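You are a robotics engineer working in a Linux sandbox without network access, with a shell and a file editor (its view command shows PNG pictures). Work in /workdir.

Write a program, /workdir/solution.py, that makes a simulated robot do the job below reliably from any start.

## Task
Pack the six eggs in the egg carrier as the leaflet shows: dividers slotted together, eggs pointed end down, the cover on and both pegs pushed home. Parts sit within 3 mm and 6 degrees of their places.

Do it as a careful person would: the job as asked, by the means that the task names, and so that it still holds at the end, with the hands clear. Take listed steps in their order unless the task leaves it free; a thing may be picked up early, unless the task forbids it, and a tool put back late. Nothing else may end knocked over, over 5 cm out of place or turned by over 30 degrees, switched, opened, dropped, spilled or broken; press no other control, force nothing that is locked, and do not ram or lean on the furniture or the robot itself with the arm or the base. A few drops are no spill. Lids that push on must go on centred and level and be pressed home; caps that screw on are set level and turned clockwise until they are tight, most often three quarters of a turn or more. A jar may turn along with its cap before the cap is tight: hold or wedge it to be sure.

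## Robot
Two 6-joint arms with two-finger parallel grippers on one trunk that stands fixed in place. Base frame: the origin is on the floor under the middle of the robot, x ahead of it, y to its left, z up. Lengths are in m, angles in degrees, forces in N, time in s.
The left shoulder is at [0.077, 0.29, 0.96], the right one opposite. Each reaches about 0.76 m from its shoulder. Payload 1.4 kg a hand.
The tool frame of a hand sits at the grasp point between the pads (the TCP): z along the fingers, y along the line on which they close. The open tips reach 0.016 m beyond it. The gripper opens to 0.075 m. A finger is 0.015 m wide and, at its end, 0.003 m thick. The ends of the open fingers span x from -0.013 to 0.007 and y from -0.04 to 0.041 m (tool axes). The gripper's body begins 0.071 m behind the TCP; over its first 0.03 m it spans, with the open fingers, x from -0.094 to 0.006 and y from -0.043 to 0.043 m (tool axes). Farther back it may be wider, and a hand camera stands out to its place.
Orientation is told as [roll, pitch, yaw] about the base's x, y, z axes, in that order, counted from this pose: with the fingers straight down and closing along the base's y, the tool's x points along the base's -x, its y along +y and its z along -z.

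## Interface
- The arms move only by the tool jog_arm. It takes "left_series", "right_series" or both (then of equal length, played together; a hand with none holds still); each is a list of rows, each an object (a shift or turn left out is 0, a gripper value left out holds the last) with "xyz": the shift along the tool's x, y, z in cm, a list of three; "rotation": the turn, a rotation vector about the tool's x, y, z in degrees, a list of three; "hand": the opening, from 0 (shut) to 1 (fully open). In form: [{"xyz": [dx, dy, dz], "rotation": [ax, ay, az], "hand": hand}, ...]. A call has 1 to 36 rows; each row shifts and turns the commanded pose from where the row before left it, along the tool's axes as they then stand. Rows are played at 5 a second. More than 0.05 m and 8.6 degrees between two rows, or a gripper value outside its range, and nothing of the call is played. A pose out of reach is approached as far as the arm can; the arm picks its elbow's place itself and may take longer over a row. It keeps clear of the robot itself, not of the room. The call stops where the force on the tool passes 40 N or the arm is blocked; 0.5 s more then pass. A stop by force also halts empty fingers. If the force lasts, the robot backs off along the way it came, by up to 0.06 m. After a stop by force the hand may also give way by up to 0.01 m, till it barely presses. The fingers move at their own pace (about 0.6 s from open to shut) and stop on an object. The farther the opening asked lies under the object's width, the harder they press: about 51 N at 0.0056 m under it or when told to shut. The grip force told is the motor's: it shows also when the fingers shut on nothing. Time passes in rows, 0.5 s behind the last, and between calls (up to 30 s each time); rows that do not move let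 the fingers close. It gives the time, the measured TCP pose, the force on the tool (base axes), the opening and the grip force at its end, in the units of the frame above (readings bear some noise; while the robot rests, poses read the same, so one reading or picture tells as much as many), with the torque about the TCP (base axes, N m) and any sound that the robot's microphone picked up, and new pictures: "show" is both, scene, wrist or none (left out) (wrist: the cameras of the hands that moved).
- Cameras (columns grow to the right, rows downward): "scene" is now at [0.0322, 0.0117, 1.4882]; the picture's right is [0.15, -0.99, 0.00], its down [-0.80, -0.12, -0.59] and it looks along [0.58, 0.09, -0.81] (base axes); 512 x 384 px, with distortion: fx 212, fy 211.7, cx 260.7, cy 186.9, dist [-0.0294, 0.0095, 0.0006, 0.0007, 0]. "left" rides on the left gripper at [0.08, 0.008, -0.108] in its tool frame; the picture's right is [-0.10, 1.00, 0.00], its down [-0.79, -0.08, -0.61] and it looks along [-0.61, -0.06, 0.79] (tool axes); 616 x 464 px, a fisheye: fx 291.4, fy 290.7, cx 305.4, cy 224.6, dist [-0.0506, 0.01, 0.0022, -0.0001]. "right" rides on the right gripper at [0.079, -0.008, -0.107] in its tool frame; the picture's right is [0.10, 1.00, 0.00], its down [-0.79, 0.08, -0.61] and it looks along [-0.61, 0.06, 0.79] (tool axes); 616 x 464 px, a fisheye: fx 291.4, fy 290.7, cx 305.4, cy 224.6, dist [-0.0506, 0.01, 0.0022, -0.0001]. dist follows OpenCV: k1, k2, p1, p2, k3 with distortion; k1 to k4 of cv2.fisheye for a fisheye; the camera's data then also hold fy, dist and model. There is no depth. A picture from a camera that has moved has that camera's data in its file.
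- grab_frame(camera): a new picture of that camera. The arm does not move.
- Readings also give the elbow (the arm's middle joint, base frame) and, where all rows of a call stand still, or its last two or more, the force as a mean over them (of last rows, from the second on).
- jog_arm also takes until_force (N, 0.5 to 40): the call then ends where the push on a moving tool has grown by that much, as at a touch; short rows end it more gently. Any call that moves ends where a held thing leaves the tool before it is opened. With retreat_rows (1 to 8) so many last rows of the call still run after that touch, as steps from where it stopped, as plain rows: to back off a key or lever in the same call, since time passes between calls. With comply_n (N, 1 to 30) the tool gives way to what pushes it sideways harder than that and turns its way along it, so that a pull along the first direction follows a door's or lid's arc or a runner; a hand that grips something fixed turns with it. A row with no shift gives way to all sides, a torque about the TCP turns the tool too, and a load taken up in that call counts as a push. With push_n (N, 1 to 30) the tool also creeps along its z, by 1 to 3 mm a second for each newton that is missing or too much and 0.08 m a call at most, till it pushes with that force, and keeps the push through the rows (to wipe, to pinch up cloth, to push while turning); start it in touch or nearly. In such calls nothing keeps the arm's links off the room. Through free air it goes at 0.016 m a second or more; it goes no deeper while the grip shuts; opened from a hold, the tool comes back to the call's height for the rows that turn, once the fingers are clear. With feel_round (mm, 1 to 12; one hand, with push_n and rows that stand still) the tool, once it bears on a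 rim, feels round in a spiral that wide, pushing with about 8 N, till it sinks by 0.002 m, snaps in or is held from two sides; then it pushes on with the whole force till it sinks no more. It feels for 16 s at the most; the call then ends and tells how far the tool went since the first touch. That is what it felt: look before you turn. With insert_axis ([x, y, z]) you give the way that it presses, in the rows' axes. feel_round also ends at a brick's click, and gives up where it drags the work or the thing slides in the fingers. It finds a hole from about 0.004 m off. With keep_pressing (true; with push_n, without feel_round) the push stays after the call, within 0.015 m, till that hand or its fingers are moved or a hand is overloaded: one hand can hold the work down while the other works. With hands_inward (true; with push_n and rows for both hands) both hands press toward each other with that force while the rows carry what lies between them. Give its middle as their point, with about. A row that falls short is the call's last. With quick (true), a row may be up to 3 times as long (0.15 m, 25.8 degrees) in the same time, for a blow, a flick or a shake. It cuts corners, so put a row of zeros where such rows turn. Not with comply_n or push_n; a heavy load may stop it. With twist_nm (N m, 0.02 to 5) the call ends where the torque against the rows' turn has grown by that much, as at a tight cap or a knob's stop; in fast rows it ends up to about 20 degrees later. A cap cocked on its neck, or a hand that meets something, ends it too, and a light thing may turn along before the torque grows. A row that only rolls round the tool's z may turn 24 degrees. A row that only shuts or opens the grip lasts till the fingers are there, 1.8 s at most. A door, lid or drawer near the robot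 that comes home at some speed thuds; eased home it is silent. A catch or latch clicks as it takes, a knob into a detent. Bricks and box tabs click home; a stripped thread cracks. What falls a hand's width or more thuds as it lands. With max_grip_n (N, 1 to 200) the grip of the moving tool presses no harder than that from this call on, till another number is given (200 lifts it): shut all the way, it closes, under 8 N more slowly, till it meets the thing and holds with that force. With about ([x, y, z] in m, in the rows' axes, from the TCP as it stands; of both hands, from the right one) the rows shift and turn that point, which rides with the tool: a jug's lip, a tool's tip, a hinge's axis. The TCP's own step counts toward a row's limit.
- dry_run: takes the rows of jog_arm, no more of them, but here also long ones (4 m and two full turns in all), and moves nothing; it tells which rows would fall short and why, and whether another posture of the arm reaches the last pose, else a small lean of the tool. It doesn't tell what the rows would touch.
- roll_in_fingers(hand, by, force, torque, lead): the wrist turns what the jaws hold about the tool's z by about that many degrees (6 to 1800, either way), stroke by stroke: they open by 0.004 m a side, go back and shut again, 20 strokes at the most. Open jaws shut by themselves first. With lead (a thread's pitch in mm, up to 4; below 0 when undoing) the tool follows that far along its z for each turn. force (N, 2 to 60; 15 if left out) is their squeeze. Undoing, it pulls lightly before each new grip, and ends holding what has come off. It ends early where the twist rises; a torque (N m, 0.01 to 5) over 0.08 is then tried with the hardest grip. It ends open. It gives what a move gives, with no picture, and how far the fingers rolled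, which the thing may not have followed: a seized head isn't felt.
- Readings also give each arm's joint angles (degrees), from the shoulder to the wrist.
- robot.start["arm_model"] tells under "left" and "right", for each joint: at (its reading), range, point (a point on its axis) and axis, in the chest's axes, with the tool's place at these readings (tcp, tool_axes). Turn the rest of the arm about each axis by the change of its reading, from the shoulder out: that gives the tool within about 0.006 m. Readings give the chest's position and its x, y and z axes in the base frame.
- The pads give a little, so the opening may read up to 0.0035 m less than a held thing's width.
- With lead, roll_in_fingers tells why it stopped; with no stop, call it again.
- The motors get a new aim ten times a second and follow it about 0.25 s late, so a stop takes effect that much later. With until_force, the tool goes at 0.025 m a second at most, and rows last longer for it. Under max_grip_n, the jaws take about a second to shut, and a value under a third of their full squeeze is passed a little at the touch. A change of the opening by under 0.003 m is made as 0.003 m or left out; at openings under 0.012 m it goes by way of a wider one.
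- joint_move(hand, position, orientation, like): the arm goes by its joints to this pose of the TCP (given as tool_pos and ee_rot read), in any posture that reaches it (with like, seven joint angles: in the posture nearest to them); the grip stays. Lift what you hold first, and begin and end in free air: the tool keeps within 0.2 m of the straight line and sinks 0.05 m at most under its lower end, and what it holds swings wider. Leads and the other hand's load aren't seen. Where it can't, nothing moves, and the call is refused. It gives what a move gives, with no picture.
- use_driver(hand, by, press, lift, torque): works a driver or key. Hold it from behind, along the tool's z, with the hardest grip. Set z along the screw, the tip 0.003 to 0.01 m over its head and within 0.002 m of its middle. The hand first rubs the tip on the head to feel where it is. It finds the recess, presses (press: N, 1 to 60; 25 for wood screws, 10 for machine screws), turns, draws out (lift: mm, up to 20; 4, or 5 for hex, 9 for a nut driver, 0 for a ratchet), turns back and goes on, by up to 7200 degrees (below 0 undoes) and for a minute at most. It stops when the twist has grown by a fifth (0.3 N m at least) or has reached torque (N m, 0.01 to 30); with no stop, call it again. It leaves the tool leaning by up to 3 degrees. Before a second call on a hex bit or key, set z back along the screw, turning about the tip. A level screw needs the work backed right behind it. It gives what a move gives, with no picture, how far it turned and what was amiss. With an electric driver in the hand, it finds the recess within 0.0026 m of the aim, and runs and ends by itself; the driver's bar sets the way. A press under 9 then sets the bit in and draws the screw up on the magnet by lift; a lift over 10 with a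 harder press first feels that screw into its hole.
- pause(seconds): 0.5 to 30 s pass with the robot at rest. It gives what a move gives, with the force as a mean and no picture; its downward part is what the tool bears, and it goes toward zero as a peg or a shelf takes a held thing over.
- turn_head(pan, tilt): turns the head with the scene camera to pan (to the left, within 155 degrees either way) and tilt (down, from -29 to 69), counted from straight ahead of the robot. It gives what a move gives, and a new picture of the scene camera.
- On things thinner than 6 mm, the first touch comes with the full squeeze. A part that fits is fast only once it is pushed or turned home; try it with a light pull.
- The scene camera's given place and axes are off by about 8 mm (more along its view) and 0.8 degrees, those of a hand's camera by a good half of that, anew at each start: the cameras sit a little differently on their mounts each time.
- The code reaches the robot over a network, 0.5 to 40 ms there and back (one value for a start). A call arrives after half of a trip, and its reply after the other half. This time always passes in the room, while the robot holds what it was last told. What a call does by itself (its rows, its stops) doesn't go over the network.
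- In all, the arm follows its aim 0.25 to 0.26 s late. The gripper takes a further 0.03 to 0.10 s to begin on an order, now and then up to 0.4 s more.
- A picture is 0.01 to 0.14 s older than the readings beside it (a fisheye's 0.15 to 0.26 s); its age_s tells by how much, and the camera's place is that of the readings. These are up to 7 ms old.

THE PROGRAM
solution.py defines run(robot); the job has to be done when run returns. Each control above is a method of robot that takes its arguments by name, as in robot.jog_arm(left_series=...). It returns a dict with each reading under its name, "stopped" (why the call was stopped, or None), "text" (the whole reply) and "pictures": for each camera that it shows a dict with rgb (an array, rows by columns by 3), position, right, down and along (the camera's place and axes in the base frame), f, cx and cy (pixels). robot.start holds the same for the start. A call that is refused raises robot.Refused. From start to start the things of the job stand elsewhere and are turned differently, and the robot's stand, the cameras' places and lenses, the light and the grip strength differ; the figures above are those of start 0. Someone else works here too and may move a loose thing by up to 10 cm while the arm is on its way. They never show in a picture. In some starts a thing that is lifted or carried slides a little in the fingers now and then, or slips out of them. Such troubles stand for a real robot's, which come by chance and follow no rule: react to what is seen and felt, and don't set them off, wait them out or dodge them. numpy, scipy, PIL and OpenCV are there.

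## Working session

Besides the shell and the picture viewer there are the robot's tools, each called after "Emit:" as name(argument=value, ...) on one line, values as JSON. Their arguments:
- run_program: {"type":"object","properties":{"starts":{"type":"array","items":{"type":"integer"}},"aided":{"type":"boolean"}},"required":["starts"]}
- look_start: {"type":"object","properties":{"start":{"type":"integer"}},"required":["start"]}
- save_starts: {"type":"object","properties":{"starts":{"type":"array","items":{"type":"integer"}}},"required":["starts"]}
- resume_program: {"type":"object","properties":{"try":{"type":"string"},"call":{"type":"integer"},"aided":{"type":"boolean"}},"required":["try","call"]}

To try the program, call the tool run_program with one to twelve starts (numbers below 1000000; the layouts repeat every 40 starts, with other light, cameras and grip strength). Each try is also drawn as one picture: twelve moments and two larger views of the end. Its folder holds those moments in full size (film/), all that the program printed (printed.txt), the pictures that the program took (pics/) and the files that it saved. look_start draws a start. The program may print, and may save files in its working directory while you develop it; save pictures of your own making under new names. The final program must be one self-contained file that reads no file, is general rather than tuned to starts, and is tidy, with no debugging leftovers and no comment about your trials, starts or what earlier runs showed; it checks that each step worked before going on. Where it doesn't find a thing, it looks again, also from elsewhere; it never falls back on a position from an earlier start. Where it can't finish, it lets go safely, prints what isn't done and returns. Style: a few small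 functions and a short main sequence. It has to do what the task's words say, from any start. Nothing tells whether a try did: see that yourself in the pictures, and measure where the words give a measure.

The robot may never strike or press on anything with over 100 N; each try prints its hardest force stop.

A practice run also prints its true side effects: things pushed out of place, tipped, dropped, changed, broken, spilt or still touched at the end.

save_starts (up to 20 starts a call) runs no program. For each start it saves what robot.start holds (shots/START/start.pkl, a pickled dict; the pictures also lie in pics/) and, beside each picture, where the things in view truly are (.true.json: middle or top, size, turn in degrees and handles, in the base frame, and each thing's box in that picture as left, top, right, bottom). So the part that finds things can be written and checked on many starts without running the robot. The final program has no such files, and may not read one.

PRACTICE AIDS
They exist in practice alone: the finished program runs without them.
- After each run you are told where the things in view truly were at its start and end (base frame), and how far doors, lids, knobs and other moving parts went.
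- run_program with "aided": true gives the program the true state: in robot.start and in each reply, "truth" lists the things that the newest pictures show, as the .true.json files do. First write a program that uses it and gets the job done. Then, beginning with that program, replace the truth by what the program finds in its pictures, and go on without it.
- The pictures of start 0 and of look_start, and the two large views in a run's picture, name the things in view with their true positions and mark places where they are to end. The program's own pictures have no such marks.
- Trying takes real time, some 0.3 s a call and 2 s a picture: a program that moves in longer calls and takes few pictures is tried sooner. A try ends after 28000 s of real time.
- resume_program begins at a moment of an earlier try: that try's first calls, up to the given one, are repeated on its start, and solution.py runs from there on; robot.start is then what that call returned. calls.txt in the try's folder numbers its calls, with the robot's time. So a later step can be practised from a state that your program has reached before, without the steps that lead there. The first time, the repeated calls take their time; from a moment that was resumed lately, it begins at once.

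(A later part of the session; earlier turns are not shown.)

```bash
cd /workdir; cat src/50_cell.py src/60_survey.py
```

```text
# ---------------------------------------------------------------- looking and planning

def aimed(yaw, pitch, roll=0.0):
    """Tool orientation(s): fingers down, the camera behind them seen along the yaw, then pitched forward."""
    return turn("z", yaw) @ turn("y", -np.asarray(pitch)) @ turn("x", roll) @ DOWN


def options(*ranges):
    """Every combination of the ranges' values, as one array for each range."""
    return np.array(list(product(*ranges)), float).T


def level(pose, height=0.0):
    """The pose set level at a height over the table, with its place and heading kept."""
    return flat(pose[0, 3], pose[1, 3], heading(pose), height)


def bearing(arm, point):
    x, y = np.asarray(point)[:2] - arm.root[:2]
    return np.degrees(np.arctan2(y, x))


def evenly(root, nodes, step):
    """Tool poses along nodes given as joint angles, in rows of at most about that step that start and end gently."""
    fine = np.concatenate([np.linspace(a, b, 12, endpoint=False) for a, b in zip(nodes, nodes[1:])] + [nodes[-1:]])
    tools = forward(root, fine)
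    ways = between(tools[:-1], tools[1:])
    length = np.r_[0, np.cumsum(np.maximum(norm(ways[:, :3], axis=1) / step, norm(ways[:, 3:], axis=1) / 6.5) + 1e-9)]
    ticks = np.linspace(0, 1, int(1.25 * length[-1]) + 3)
    eased = length[-1] * (ticks - 0.1 * np.sin(2 * np.pi * ticks))
    return forward(root, np.stack([np.interp(eased, length, column) for column in fine.T], 1))


class Cell:
    """The two arms and all that is known to stand on the table."""

    def __init__(self, robot):
        self.robot, self.things = robot, []
        self.arms = self.left, self.right = Arm(robot, "left"), Arm(robot, "right")

    def other(self, arm):
        return self.right if arm is self.left else self.left

    def all(self, name):
        return [thing for thing in self.things if thing.name == name]

    def look(self, *arms):
        """A picture from each of these arms, taken at rest."""
        reply = self.robot.pause(seconds=0.5)
        for arm in self.arms:
            arm.read(reply)
        return [View(arm, self.robot.grab_frame(camera=arm.side)["pictures"][arm.side], self.other(arm)) for arm in arms]

    def distance(self, points, ignore=()):
        """How far each point is from the nearest thing, up to 40 mm."""
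        gaps = np.full(points.shape[:-1], 40.0)
        for thing in self.things:
            if thing not in ignore and thing.bearer not in ignore:
                near = norm(points - thing.middle, axis=-1) < thing.shape.radius + 70
                gaps[near] = np.minimum(gaps[near], thing.distance(points[near]))
        return gaps

    def gap(self, arm, tools, width, ignore=(), load=False):
        """The clearance of the hand (and of its load) at each tool pose, up to 40 mm."""
        parts = [finger(FINGER, width, 1), finger(FINGER, width, -1), *HOUSINGS]
        if load and arm.held:
            parts.append(apply(arm.held.local, arm.held.shape.points[::len(arm.held.shape.points) // 60]))
        points = apply(tools, np.concatenate(parts))
        gaps = np.minimum(points[..., 2] - TABLE, self.distance(points, [*ignore, arm]))
        mine, radii = arm.spheres(tools)
        theirs = self.other(arm).spheres(self.other(arm).pose)[0]
        apart = norm(mine[..., None, :] - theirs, axis=-1) - radii[:, None] - radii
        trunk = np.maximum(mine[..., :7, 0] - 70, np.abs(mine[..., :7, 1]) - 400) - radii[:7]
        return np.minimum(gaps.min(-1), np.minimum(apart.min((-1, -2)), trunk.min(-1)))

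    def cost(self, arm, tools, width, ignore=(), rise=0.0):
        """How awkward and how cramped each tool pose is; it has to be within reach that much higher, too."""
        costs = np.maximum(arm.strain(tools), arm.strain(shift(z=rise) @ tools))
        able = costs < 1000
        if able.any():
            costs[able] += 12 / np.maximum(self.gap(arm, tools[able], width, ignore) - 0.5, 0.01)
        return costs

    def travel(self, arm, goal, opening=None):
        """Takes the tool to the goal by the lowest way that is clear; a long way leads over the tallest part."""
        start, best = arm.pose, None
        width = max(arm.width, opening or 0)
        for height in (0, 130, 170, 210, 250)[int(norm(between(start, goal)[:2]) > 100):]:
            ends = [[shift(z=up) @ pose for up in np.linspace(0, max(TABLE + height - pose[2, 3], 0), 4)]
                    for pose in (start, goal)]
            nodes = np.clip(inverse(arm.root, np.array(ends[0] + ends[1][::-1]))[0] - arm.offsets, *LIMITS)
            tools = evenly(arm.root, nodes + arm.offsets, 26 if arm.held else 36)
            gaps = self.gap(arm, tools, width, load=True)
            away = np.minimum(*(norm(tools[:, :2, 3] - pose[:2, 3], axis=1) for pose in (start, goal)))
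            margin = (gaps - np.minimum(0.5 * away + min(gaps[0], gaps[-1], 20) - 2, 25)).min()
            if best is None or margin > best[0]:
                best = margin, tools
            if margin >= 0:
                break
        if best[0] < -20:
            raise Failed(f"no clear way for the {arm.side} arm")
        arm.lead = np.zeros(6)
        arm.play(best[1][1:], opening)

    def park(self, arm):
        goal = flat(260, 420 if arm is self.left else -320, 0, 250) @ aimed(0, 10)
        if norm(between(arm.pose, goal)) > 30:
            self.travel(arm, goal)

    def watch(self, arm, target, azimuth=None, elevation=65, distance=270):
        """Aims a hand's camera at a point, from as near the wished direction and distance as it can."""
        azimuth = bearing(arm, target) if azimuth is None else azimuth
        yaw, up, far = options(azimuth + np.arange(-90, 91, 15), range(25, 91, 8), distance + np.arange(-30, 121, 30))
        tools = shift(*target) @ aimed(yaw, 90 - up) @ shift(z=-far) @ turn("y", 15.0) @ shift(*-arm.mount[:3, 3])
        costs = arm.strain(tools) + 200 / np.maximum(self.gap(arm, tools, 75) - 15, 0.01)
        costs += ((yaw - azimuth) / 25) ** 2 + ((up - elevation) / 12) ** 2 + ((far - distance) / 50) ** 2
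        if costs.min() >= 1000:
            raise Failed(f"the {arm.side} camera cannot be aimed there")
        self.travel(arm, tools[costs.argmin()], None if arm.held else 75)


# ---------------------------------------------------------------- finding the parts

# Where the cameras go to see the whole table: x, y, height, yaw and pitch of the tool, and the opening.
LOOKOUTS = {
    "left": [(290, 420, 260, 0, 12, 75), (370, 400, 250, 0, 30, 20), (400, 160, 260, -10, 32, 45),
             (290, 130, 260, -10, 12, 20)],
    "right": [(280, -130, 260, 0, 10, 75), (400, -110, 260, 5, 34, 20), (400, -310, 250, 0, 34, 45),
              (290, -320, 260, 0, 12, 20)],
}


def scan(cell, arm, turned=0.0):
    """Pictures of an arm's half of the table."""
    cell.park(cell.other(arm))
    views = []
    for x, y, height, yaw, pitch, opening in LOOKOUTS[arm.side]:
        cell.travel(arm, flat(x, y, 0, height) @ aimed(yaw + turned, pitch), opening)
        views += cell.look(arm)
    return views


def best_views(views, thing):
    return sorted(views, key=lambda view: -view.share(thing) ** 3 / norm(thing.middle - view.eye))


def confirm(views, thing, others, reach, slack):
    """Seeks a thing round its pose in the views that show it best; returns how well the best two agree."""
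    guess, best = thing.pose, (0.0, thing.pose)
    for first in best_views(views, thing)[:2]:
        thing.pose = guess
        score, pose = locate(first, thing, reach, 180, others, slack), thing.pose
        if score > 0.5:
            seconds = [view for view in best_views(views, thing) if view is not first][:2]
            again = [locate(view, thing.copy(), 4 * slack[0], 8, others, slack) for view in seconds]
            best = max(best, ((score + max(again)) / 2, pose), key=lambda option: option[0])
        if best[0] > 0.8:
            break
    thing.pose = best[1]
    return best[0]


def discover(views, name, shape, count, others=(), slack=(3.0, 0.8)):
    """Up to so many things of a shape that the views show, and that are not among the others."""
    found, size = [], min(1.3 * shape.radius, 130)
    for x, y in spots(views, shape, size)[:2 * count + 5]:
        thing = Thing(name, shape, flat(x, y))
        if any(other.shape is not TRAY and other.distance(thing.middle[None])[0] < 3 for other in others):
            continue
        if any(other.shape is TRAY and other.distance(apply(thing.pose, np.zeros((1, 3))))[0] < 1 for other in others):
            thing.pose = shift(z=EGG_SEAT) @ thing.pose
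        found.append((confirm(views, thing, others, 0.6 * size, slack), thing))
        chosen = []
        for score, thing in sorted(found, key=lambda option: -option[0]):
            if score > 0.62 and all(other.distance(thing.middle[None])[0] > 3 for _, other in chosen):
                chosen.append((score, thing))
        if sum(score > 0.8 for score, _ in chosen) >= count:
            break
    return [thing for _, thing in chosen[:count]] if found else []


def calibrate(cell, views, reach, slack):
    """Finds both arms' joint offsets from pictures of the large things; returns whether that went well."""
    sightings, things = [], [thing for thing in cell.things if thing.shape.radius > 50]
    for view, thing in product(views, things):
        trial = thing.copy()
        if view.share(trial) > 0.6 and norm(trial.middle - view.eye) < 700:
            if locate(view, trial, reach, reach / 4, cell.things, slack) > 0.75:
                sightings.append((view, thing, inv(view.pose) @ trial.pose))
    if len({view.arm for view, _, _ in sightings}) < 2:
        return False
    misfits = fit_offsets([cell.left, cell.right], things, sightings)
    for view in views:
        view.refresh()
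    return np.percentile(misfits, 70) < 4


def find(cell, views, name, shape, count, slack=(3.0, 0.8)):
    """Adds so many things of a shape to the cell; takes more pictures from other angles while some are missing."""
    for turned in (-30, 30, None):
        cell.things += discover(views, name, shape, count - len(cell.all(name)), cell.things, slack)
        if len(cell.all(name)) == count:
            return cell.all(name)[0]
        if turned is None:
            raise Failed(f"{len(cell.all(name))} of {count} found: {name}")
        views += scan(cell, cell.left, turned) + scan(cell, cell.right, turned)


def survey(cell):
    """Calibrates the cameras and the arms, and finds every part."""
    views = []
    for arm in cell.arms:
        own = scan(cell, arm)
        arm.white = measure_table_colour(own)
        fit_mount(arm, own)
        views += own
    for view in views:
        view.refresh()
    cell.carrier = find(cell, views, "carrier", CARRIER, 1, (10, 3))
    for arm in cell.arms[::-1]:
        cell.park(cell.other(arm))
        for azimuth in (-70, 70):
            cell.watch(arm, cell.carrier.middle, bearing(arm, cell.carrier.middle) + azimuth, 80)
            views += cell.look(arm)
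    calibrate(cell, views, 50, (10, 3))
    cell.cover = find(cell, views, "cover", COVER, 1)
    cell.tray = find(cell, views, "tray", TRAY, 1)
    cell.rack = find(cell, views, "rack", rack_shape((0, 1, 2)), 1)
    if not calibrate(cell, views, 16, (5, 1.5)):
        raise Failed("the pictures do not agree with the arms' readings")
    find(cell, views, "egg", EGG, 6)
    find(cell, views, "peg", PEG, 2)


def refind(cell, thing):
    """Seeks a thing that is not where it was: first round that place, then all over the table."""
    others = [other for other in cell.things if other is not thing and other.bearer is not thing]
    arm = min((arm for arm in cell.arms if not arm.held), key=lambda arm: norm(thing.middle - arm.root))
    cell.park(cell.other(arm))
    views = []
    for azimuth in (-30, 30):
        cell.watch(arm, thing.middle, bearing(arm, thing.middle) + azimuth, 65, 330)
        views += cell.look(arm)
    for turned in (0, 30, None):
        found = discover(views, thing.name, thing.shape, 1, others)
        if found:
            thing.ride(None)
            pose = found[0].pose
            flipped = thing.shape.symmetry == 180 and pose[:3, 0] @ thing.pose[:3, 0] < 0
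            thing.pose = pose @ turn("z", 180.0 * flipped)
            return
        if turned is None:
            raise Failed(f"the {thing.name} cannot be found")
        views += scan(cell, cell.left, turned) + scan(cell, cell.right, turned)
```

```bash
cd /workdir; cat src/70_handling.py src/80_steps.py; cat dev/harness.py dev/job.py dev/lib.py solution.py
```

```text
# ---------------------------------------------------------------- picking and putting

PAD = np.array([-2.0, 0.0, 8.0])


class Lost(Failed):
    """A thing is not where it was believed to be."""

    def __init__(self, thing):
        super().__init__(f"the {thing.name} is not where it was")
        self.thing = thing.original


def grips(point, orientations):
    """Tool poses that put the middle of the pads on a point."""
    return shift(*point) @ orientations @ shift(*-PAD)


def see(cell, view, thing, reach, least=0.5):
    """Updates a thing's pose from a view. What a hand holds can only slide and turn between the pads."""
    start = thing.pose
    if isinstance(thing.bearer, Arm):
        plane = thing.bearer.pose @ shift(*PAD) @ turn("x", 90.0)
        score = locate(view, thing, reach, reach, cell.things, (0.4, 0.4), plane)
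    else:
        score = locate(view, thing, reach, 30 * reach / thing.shape.radius, cell.things)
    if score < least:
        thing.pose = start
        raise Lost(thing)


def choose(cell, arm, thing, grasps, goals, openings, penalty=0.0):
    """The cheapest grasp (relative to the thing) that also serves to put it at one of the goals, and its cost."""
    costs = cell.cost(arm, thing.pose @ grasps, openings[0], [thing], 35) + penalty
    for i in np.flatnonzero(costs < 1000):
        costs[i] += cell.cost(arm, goals @ grasps[i], openings[1], [thing], 50).min()
    return grasps[costs.argmin()], costs.min()


def take(cell, arm, thing, grasp, width, force, opening):
    """Closes the fingers on a thing, guided by the hand's camera."""
    landmark = thing.bearer or thing
    cell.park(cell.other(arm))
    cell.travel(arm, shift(z=55.0) @ thing.pose @ grasp, opening)
    see(cell, *cell.look(arm), landmark, 22)
    for lift in (22.0, 0.0, 0.0, 0.0):
        arm.slide(shift(z=lift) @ thing.pose @ grasp, within=0.6 + lift / 20)
        see(cell, *cell.look(arm), landmark, 6, 0.35)
        if norm(between(np.eye(4), inv(thing.pose @ grasp) @ arm.pose)[:3] * (0.5, 1, 0.5)) < 0.9:
            break
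    arm.shut(force)
    if not width - 4 < arm.width < width + 2:
        withdraw(arm, opening)
        raise Lost(thing)
    arm.hold(thing)
    thing.local = squared(thing.local) if thing.shape is not EGG else thing.local


def squared(local):
    """A flat-sided thing's pose in the hand once the pads have turned it parallel to them."""
    axes = np.concatenate([local[:3, :3].T, -local[:3, :3].T])
    axis = axes[axes[:, 1].argmax()]
    return shift(*PAD) @ to_pose(np.r_[0, 0, 0, np.degrees(np.cross(axis, (0, 1, 0)))]) @ shift(*-PAD) @ local


def withdraw(arm, opening, bearer=None, lift=45.0):
    """Lets go and lifts the hand clear."""
    arm.relax()
    arm.open(opening, bearer)
    arm.slide(shift(z=lift) @ arm.pose, step=7, tries=0)


def inspect(cell, arm, base, observer, reach):
    """Sees where the base stands and how the held thing sits; the observer's camera adds a view from the side."""
    held, views = arm.held, cell.look(*filter(None, (arm, observer)))
    first, second = (held, base) if held.shape is COVER else (base, held)
    see(cell, views[0], first, reach)
    if observer:
        twin = first.copy()
        locate(views[1], twin, 10, 2, cell.things, (2.5, 0.7))
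        views[1].pose = first.pose @ inv(twin.pose) @ views[1].pose
    see(cell, views[-1], second, reach, 0.4)
    if observer:
        fit(views, {base: (base.pose, np.array([2, 2, 2, 0.5, 0.5, 1])), views[1]: (base.pose, np.repeat([2, 0.5], 3)),
                    held: (arm.pose, np.array([2, 1, 2, 1, 2, 1]))}, cell.things)


def put(cell, arm, base, seat, way, opening, observer=None):
    """Seats the held thing. The seat is relative to the base; the way to it is a list of (offset, look there?)."""
    thing = arm.held

    def tool_for(offset):
        return base.pose @ seat @ offset @ inv(thing.local)

    cell.travel(arm, shift(z=20.0) @ tool_for(way[0][0]))
    if observer:
        cell.watch(observer, apply(base.pose @ seat @ way[0][0], thing.shape.middle[None])[0] - (0, 0, 25), None, 40, 250)
    for _ in range(4):
        inspect(cell, arm, base, observer, 16)
        for offset, look in way:
            arm.slide(tool_for(offset), step=4, within=0.6 if look else 1.0, tries=6 if look else 2, most=8)
            if look:
                inspect(cell, arm, base, observer, 5)
                error = between(arm.pose, tool_for(offset))
                if error[2] < -3:
                    break
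        else:
            return withdraw(arm, opening, base)
        arm.relax()
        arm.slide(shift(z=8.0) @ tool_for(way[0][0]), tries=0)
    raise Failed(f"the {thing.name} does not go into its place")


# ---------------------------------------------------------------- the steps of the job

def drag_plans(cell):
    """Ways for the carrier (as poses, with a cost) to a free place between the tray and the cover, lying crosswise."""
    carrier, (tray_x, tray_y, _) = cell.carrier, cell.tray.middle
    start = np.r_[carrier.pose[:2, 3], heading(carrier.pose)]
    outline = carrier.shape.points[carrier.shape.points[:, 2] < 45][::6] + (0, 0, 5)
    ticks, plans = np.linspace(0, 1, 25)[:, None], []
    for dx, dy, yaw in product((0, 25), (0, 25, 50), (-115, -90, -65, 65, 90, 115)):
        way = np.array([max(tray_x - 35, 330) + dx, max(tray_y + 240, 0) + dy, yaw]) - start
        way[2] = (way[2] + 180) % 360 - 180
        for pace in ((1, 1, 1), (0.5, 0.5, 2.5), (2, 0.4, 2), (0.4, 2, 2), (2, 2, 0.5))[:5 * (abs(way[2]) < 110)]:
            poses = flat(*(start + way * ticks ** np.array(pace)).T)
            gaps = cell.distance(apply(poses, outline), [carrier]).min(1)
            cost = 60 / max(gaps[3:].min() - 4, 0.01) + (dx + dy) / 15 + abs(abs(yaw) - 90) / 8 + abs(way[2]) / 60
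            plans.append((cost + 0.2 * (pace != (1, 1, 1)), poses))
    return sorted(plans, key=lambda plan: plan[0])[:12]


def plan_drag(cell):
    """The best arm, grasp of a post, the post's width in that grasp and way for the carrier."""
    best = (1000, None)
    for (cost, poses), arm, end, yaw in product(drag_plans(cell), cell.arms, (98, -98), range(0, 360, 90)):
        for pitch in (0, 15, 28, 40):
            grasp, width = grips((end, 0, 92), aimed(yaw, pitch)), 10 if yaw % 180 else 28
            total = cost + pitch / 20 + arm.strain(np.r_[poses, shift(z=55.0) @ poses[[0, -1]]] @ grasp).max()
            if total < best[0]:
                best = total, (arm, grasp, width, poses)
    if best[1] is None:
        raise Failed("the carrier cannot be brought within reach")
    return best[1]


def bring_carrier(cell):
    """Slides the carrier by a post to where both hands reach all of it."""
    arm, grasp, width, poses = plan_drag(cell)
    if norm(between(poses[0], poses[-1]) * (1, 1, 1, 0, 0, 2)) < 30:
        return
    take(cell, arm, cell.carrier, grasp, width, 40, width + 26)
    height = shift(z=cell.carrier.pose[2, 3] - TABLE)
    for pose in poses[2::2]:
        arm.slide(height @ pose @ inv(cell.carrier.local), step=12, tries=0, most=20)
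    withdraw(arm, width + 26)
    cell.carrier.pose = level(cell.carrier.pose)
    see(cell, *cell.look(arm), cell.carrier, 16)


def fit_divider(cell, slot, seat):
    """Takes a divider from the rack and slots it into the carrier, one end first."""
    arm, (shape, place) = cell.left, RACK_SLOTS[slot]
    divider = Thing("divider", shape, place, cell.rack)
    yaw, pitch, roll, aside = options((0, 180), (0, 15, -15, 28), range(-24, 25, 4), (0,) if shape is LONG else (13, 20))
    grasps = turn("z", yaw) @ grips((aside, 0, 21), aimed(0, pitch, roll))
    seats = np.array([seat, seat @ turn("z", 180.0)])
    costs = arm.strain(divider.pose @ grasps) + np.abs(roll) / 2 + np.abs(pitch) / 10 + aside / 10
    upright = turn("z", yaw) @ grips((aside, 0, 21), aimed(0, pitch))
    placing = np.array([cell.cost(arm, cell.carrier.pose @ s @ upright, 14, rise=60) for s in seats])
    best = (costs + placing.min(0)).argmin()
    take(cell, arm, divider, grasps[best], 3, 30, 20)
    cell.rack.shape = rack_shape(range(slot + 1, 3))
    cell.things.append(divider)
    arm.slide(shift(z=25.0) @ arm.pose, tries=0)
    entry, tilt = (82, 4.0) if shape is LONG else (24, 6.0)
    way = [(shift(-2.5, 0, entry + 12) @ turn("y", tilt), True), (shift(-2.5, 0, entry + 1) @ turn("y", tilt), False),
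           (shift(1.0, 0, entry + 1) @ turn("y", tilt), True), (shift(0.5, 0, entry - 7), True)]
    way += [(shift(z=28.0), True)] * (shape is LONG) + [(shift(z=-1.0), True)]
    put(cell, arm, cell.carrier, seats[placing[:, best].argmin()], way, 14, cell.right)


def pack_egg(cell, egg, cup):
    """Stands an egg in a cup as it stood before, pointed end down."""
    arm = cell.right
    egg.pose = level(egg.pose, egg.pose[2, 3] - TABLE)
    yaw, pitch = options(bearing(arm, egg.middle) - heading(egg.pose) + np.arange(-90, 91, 15), (0, 10, 20, 27, 33, 39))
    seats = shift(*cup, EGG_SEAT) @ turn("z", np.arange(0, 360, 15.0))
    grasp, cost = choose(cell, arm, egg, grips((0, 0, 31), aimed(yaw, pitch)), cell.carrier.pose @ seats, (60, 50), pitch / 15)
    if cost >= 1000:
        raise Failed("an egg cannot be reached")
    take(cell, arm, egg, grasp, 43, 12, 60)
    arm.slide(shift(z=30.0) @ arm.pose, step=7, tries=0)
    seat = seats[cell.cost(arm, cell.carrier.pose @ seats @ inv(egg.local), 50, [egg], 50).argmin()]
    put(cell, arm, cell.carrier, seat, [(shift(z=30.0), True), (shift(z=6.0), True), (shift(z=-0.5), True)], 50)


def fit_cover(cell):
    """Lowers the cover over the posts."""
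    arm, cover = cell.left, cell.cover
    yaw, pitch = options((0, 180), (0, 15, -15, 28))
    seats = shift(z=44.0) @ turn("z", np.array([0.0, 180.0]))
    grasp, cost = choose(cell, arm, cover, grips((0, 0, 46), aimed(yaw, pitch)), cell.carrier.pose @ seats, (45, 35), np.abs(pitch) / 10)
    take(cell, arm, cover, grasp, 16, 45, 45)
    arm.slide(shift(z=25.0) @ arm.pose, tries=0)
    seat = seats[arm.strain(cell.carrier.pose @ seats @ inv(cover.local)).argmin()]
    way = [(shift(z=42.0), True), (shift(z=34.0), True), (shift(z=22.0), True), (shift(z=-1.0), True)]
    put(cell, arm, cell.carrier, seat, way, 35, cell.right)
"""Dev harness: runs the real code with logging, overlays and checkpoints."""
import lib,os,pickle,time,traceback,sys
from lib import *
from rec import Recorder
SH={k:getattr(lib,k) for k in('CARRIER','COVER','PEG','TRAY','EGG','LONG','SHORT')}
class P(pickle.Pickler):
    def persistent_id(s,o):
        if isinstance(o,Recorder):return 'robot'
        for k,v in SH.items():
            if o is v:return k
class U(pickle.Unpickler):
    robot=None
    def persistent_load(s,k):return s.robot if k=='robot' else SH[k]
R=None;depth=0;IM=[]
def n():return len(R.log)
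def log(*a):print('%4d'%n(),'  '*depth,*a)
def f3(v):return '['+' '.join('%.1f'%x for x in v)+']'
def checkpoint(cell,name):
    with open(f'ck_{name}.pkl','wb') as f:P(f).dump(cell)
    log('CHECKPOINT',name)
def wrap(name,after=None,before=None,obj=lib):
    fn=getattr(obj,name)
    def w(*a,**k):
        global depth
        st=before(*a,**k) if before else None
        depth+=1
        try:r=fn(*a,**k)
        except Failed as e:
            depth-=1
            if not hasattr(e,'told'):e.told=1;log('FAILED in',name,':',e)
            raise
        depth-=1
        if after:after(st,r,*a,**k)
        return r
    setattr(obj,name,w)
last={}
def instrument():
    loc=lib.locate
    def locate(view,thing,*a,**k):
        r=loc(view,thing,*a,**k);last['score']=r;last['pose']=thing.pose;return r
    lib.locate=locate
    see=lib.see
    def see2(cell,view,thing,*a,**k):
        p=thing.pose
        try:return see(cell,view,thing,*a,**k)
        finally:
            t=thing.copy();t.pose=last['pose']
            log('see',view.arm.side[0],thing.name,'%.2f'%last['score'],'moved',f3(between(p,t.pose)))
            im=draw(view,[t],cell.things,sc=1.0,text='%d %s %.2f'%(n(),thing.name,last['score']))
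            os.makedirs('dbg',exist_ok=True);Image.fromarray(im).save('dbg/%04d_%s_%s.jpg'%(n(),view.arm.side[0],thing.name),quality=88)
    lib.see=see2
    wrap('slide',lambda st,r,arm,goal,*a,**k:log('slide',arm.side[0],'%d calls'%(n()-st[0]),'way',f3(between(st[1],goal)[:3]),'err',f3(between(goal,arm.pose)),'lead',f3(arm.lead[:3])),lambda arm,*a,**k:(n(),arm.pose),lib.Arm)
    wrap('shut',lambda st,r,arm,*a,**k:log('shut',arm.side[0],'%.1f'%arm.width),None,lib.Arm)
    wrap('travel',lambda st,r,cell,arm,goal,*a,**k:log('travel',arm.side[0],f3(goal[:3,3]),'q',arm.joints.round()),None,lib.Cell)
    wrap('inspect',lambda st,r,cell,arm,base,*a,**k:log('=> in base',f3(to_step(inv(base.pose)@arm.held.pose)),'grip',f3(to_step(arm.held.local)[:3])))
    for nm in('take','put','refind','survey','bring_carrier','fit_divider','pack_egg','fit_cover','fit_peg'):
        if hasattr(lib,nm):wrap(nm,None,lambda *a,nm=nm,**k:log(nm.upper(),*[x.name for x in a if isinstance(x,Thing)]))
def main(robot,body,resume=None):
    global R
    R=Recorder(robot);instrument();t=time.process_time()
    try:
        if resume:
            u=U(open(resume,'rb'));u.robot=R;cell=u.load()
        else:cell=None
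        body(R,cell)
    except Exception:traceback.print_exc(file=sys.stdout)
    finally:R.save();print('cpu %.0f'%(time.process_time()-t))
import lib,harness as H
from lib import *
def body(robot,cell):
    if cell is None:
        cell=Cell(robot);lib.survey(cell)
        for t in cell.things:H.log(t.name,H.f3(t.pose[:3,3]),'%.0f'%heading(t.pose))
        H.checkpoint(cell,'survey')
        lib.bring_carrier(cell);H.checkpoint(cell,'near')
    for slot,seat in enumerate((shift(z=20.),shift(31,0,20)@turn('z',90.),shift(-31,0,20)@turn('z',90.))):
        if len(cell.all('divider'))<=slot:lib.fit_divider(cell,slot,seat);H.checkpoint(cell,'div%d'%slot)
    for arm in cell.arms:cell.park(arm)
import glob,pickle,time,json,sys,os
from PIL import Image
exec(''.join(open(f).read() for f in sorted(glob.glob('/workdir/src/*.py'))),globals())
np.set_printoptions(precision=2,suppress=True,linewidth=200)
class Fake:
    def __init__(s,start):s.start=start
def draw(view,things,others=(),sc=1.5,crop=(0,0,616,350),text=''):
    im=cv2.resize(view.rgb,None,fx=sc,fy=sc,interpolation=cv2.INTER_CUBIC)
    im=255*np.clip(im/(view.arm.white.mean()*1.45 if view.arm.white is not None else 255),0,1)**.8
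    im*=cv2.resize(view.free,(im.shape[1],im.shape[0]),interpolation=0)[...,None]*.25+.75;im=im.astype(np.uint8);allp=[]
    for t in things:
        P,D=view.outline(t,others)
        if len(P)==0:continue
        uv=view.project(P);o=view.find_edges(uv,view.normals(P,D),2);allp.append(uv)
        for (u,v),e in zip(uv,o):cv2.circle(im,(int((u+.5)*sc*4-2),int((v+.5)*sc*4-2)),4,(0,255,0) if abs(e)<1.1 else (0,120,255),-1,cv2.LINE_AA,2)
    if crop is None:
        c=allp[0].mean(0);crop=(c[0]-75,c[1]-55,c[0]+75,c[1]+55)
    im=np.ascontiguousarray(im[max(0,int(crop[1]*sc)):int(crop[3]*sc),max(0,int(crop[0]*sc)):int(crop[2]*sc)][::-1,::-1])
    cv2.putText(im,text,(3,14),0,.45,(255,255,0));return im
def sheet(ims,cols,out='/workdir/pics/m.png'):
    h=max(i.shape[0] for i in ims);w=max(i.shape[1] for i in ims)
    W=np.zeros((h*((len(ims)+cols-1)//cols),w*cols,3),np.uint8)
    for i,m in enumerate(ims): W[(i//cols)*h:(i//cols)*h+m.shape[0],(i%cols)*w:(i%cols)*w+m.shape[1]]=m
    Image.fromarray(W).save(out)
from rec import *
from truth import things as truth
def views_of(folder):
    """All views of a recorded run, without re-running the program."""
    r=Replay(folder);cell=Cell(r);V=[]
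    while r.n<len(r.log):
        n,k,d=r.log[r.n];d=getattr(r,n)(**k)
        if 'left_width' in d:cell.left.read(d);cell.right.read(d)
        for c,p in d['pictures'].items():
            a=getattr(cell,c);V.append(View(a,p,cell.other(a)));V[-1].n=r.n
    return cell,V
def prep(folder):
    cell,V=views_of(folder)
    for a,W in((cell.left,V[:4]),(cell.right,V[4:8])):a.white=measure_table_colour(W);fit_mount(a,W)
    for v in V:v.refresh()
    return cell,V
import sys;sys.path.insert(0,'/workdir/dev')
def run(robot):
    import harness,job
    harness.main(robot,job.body,None)
```

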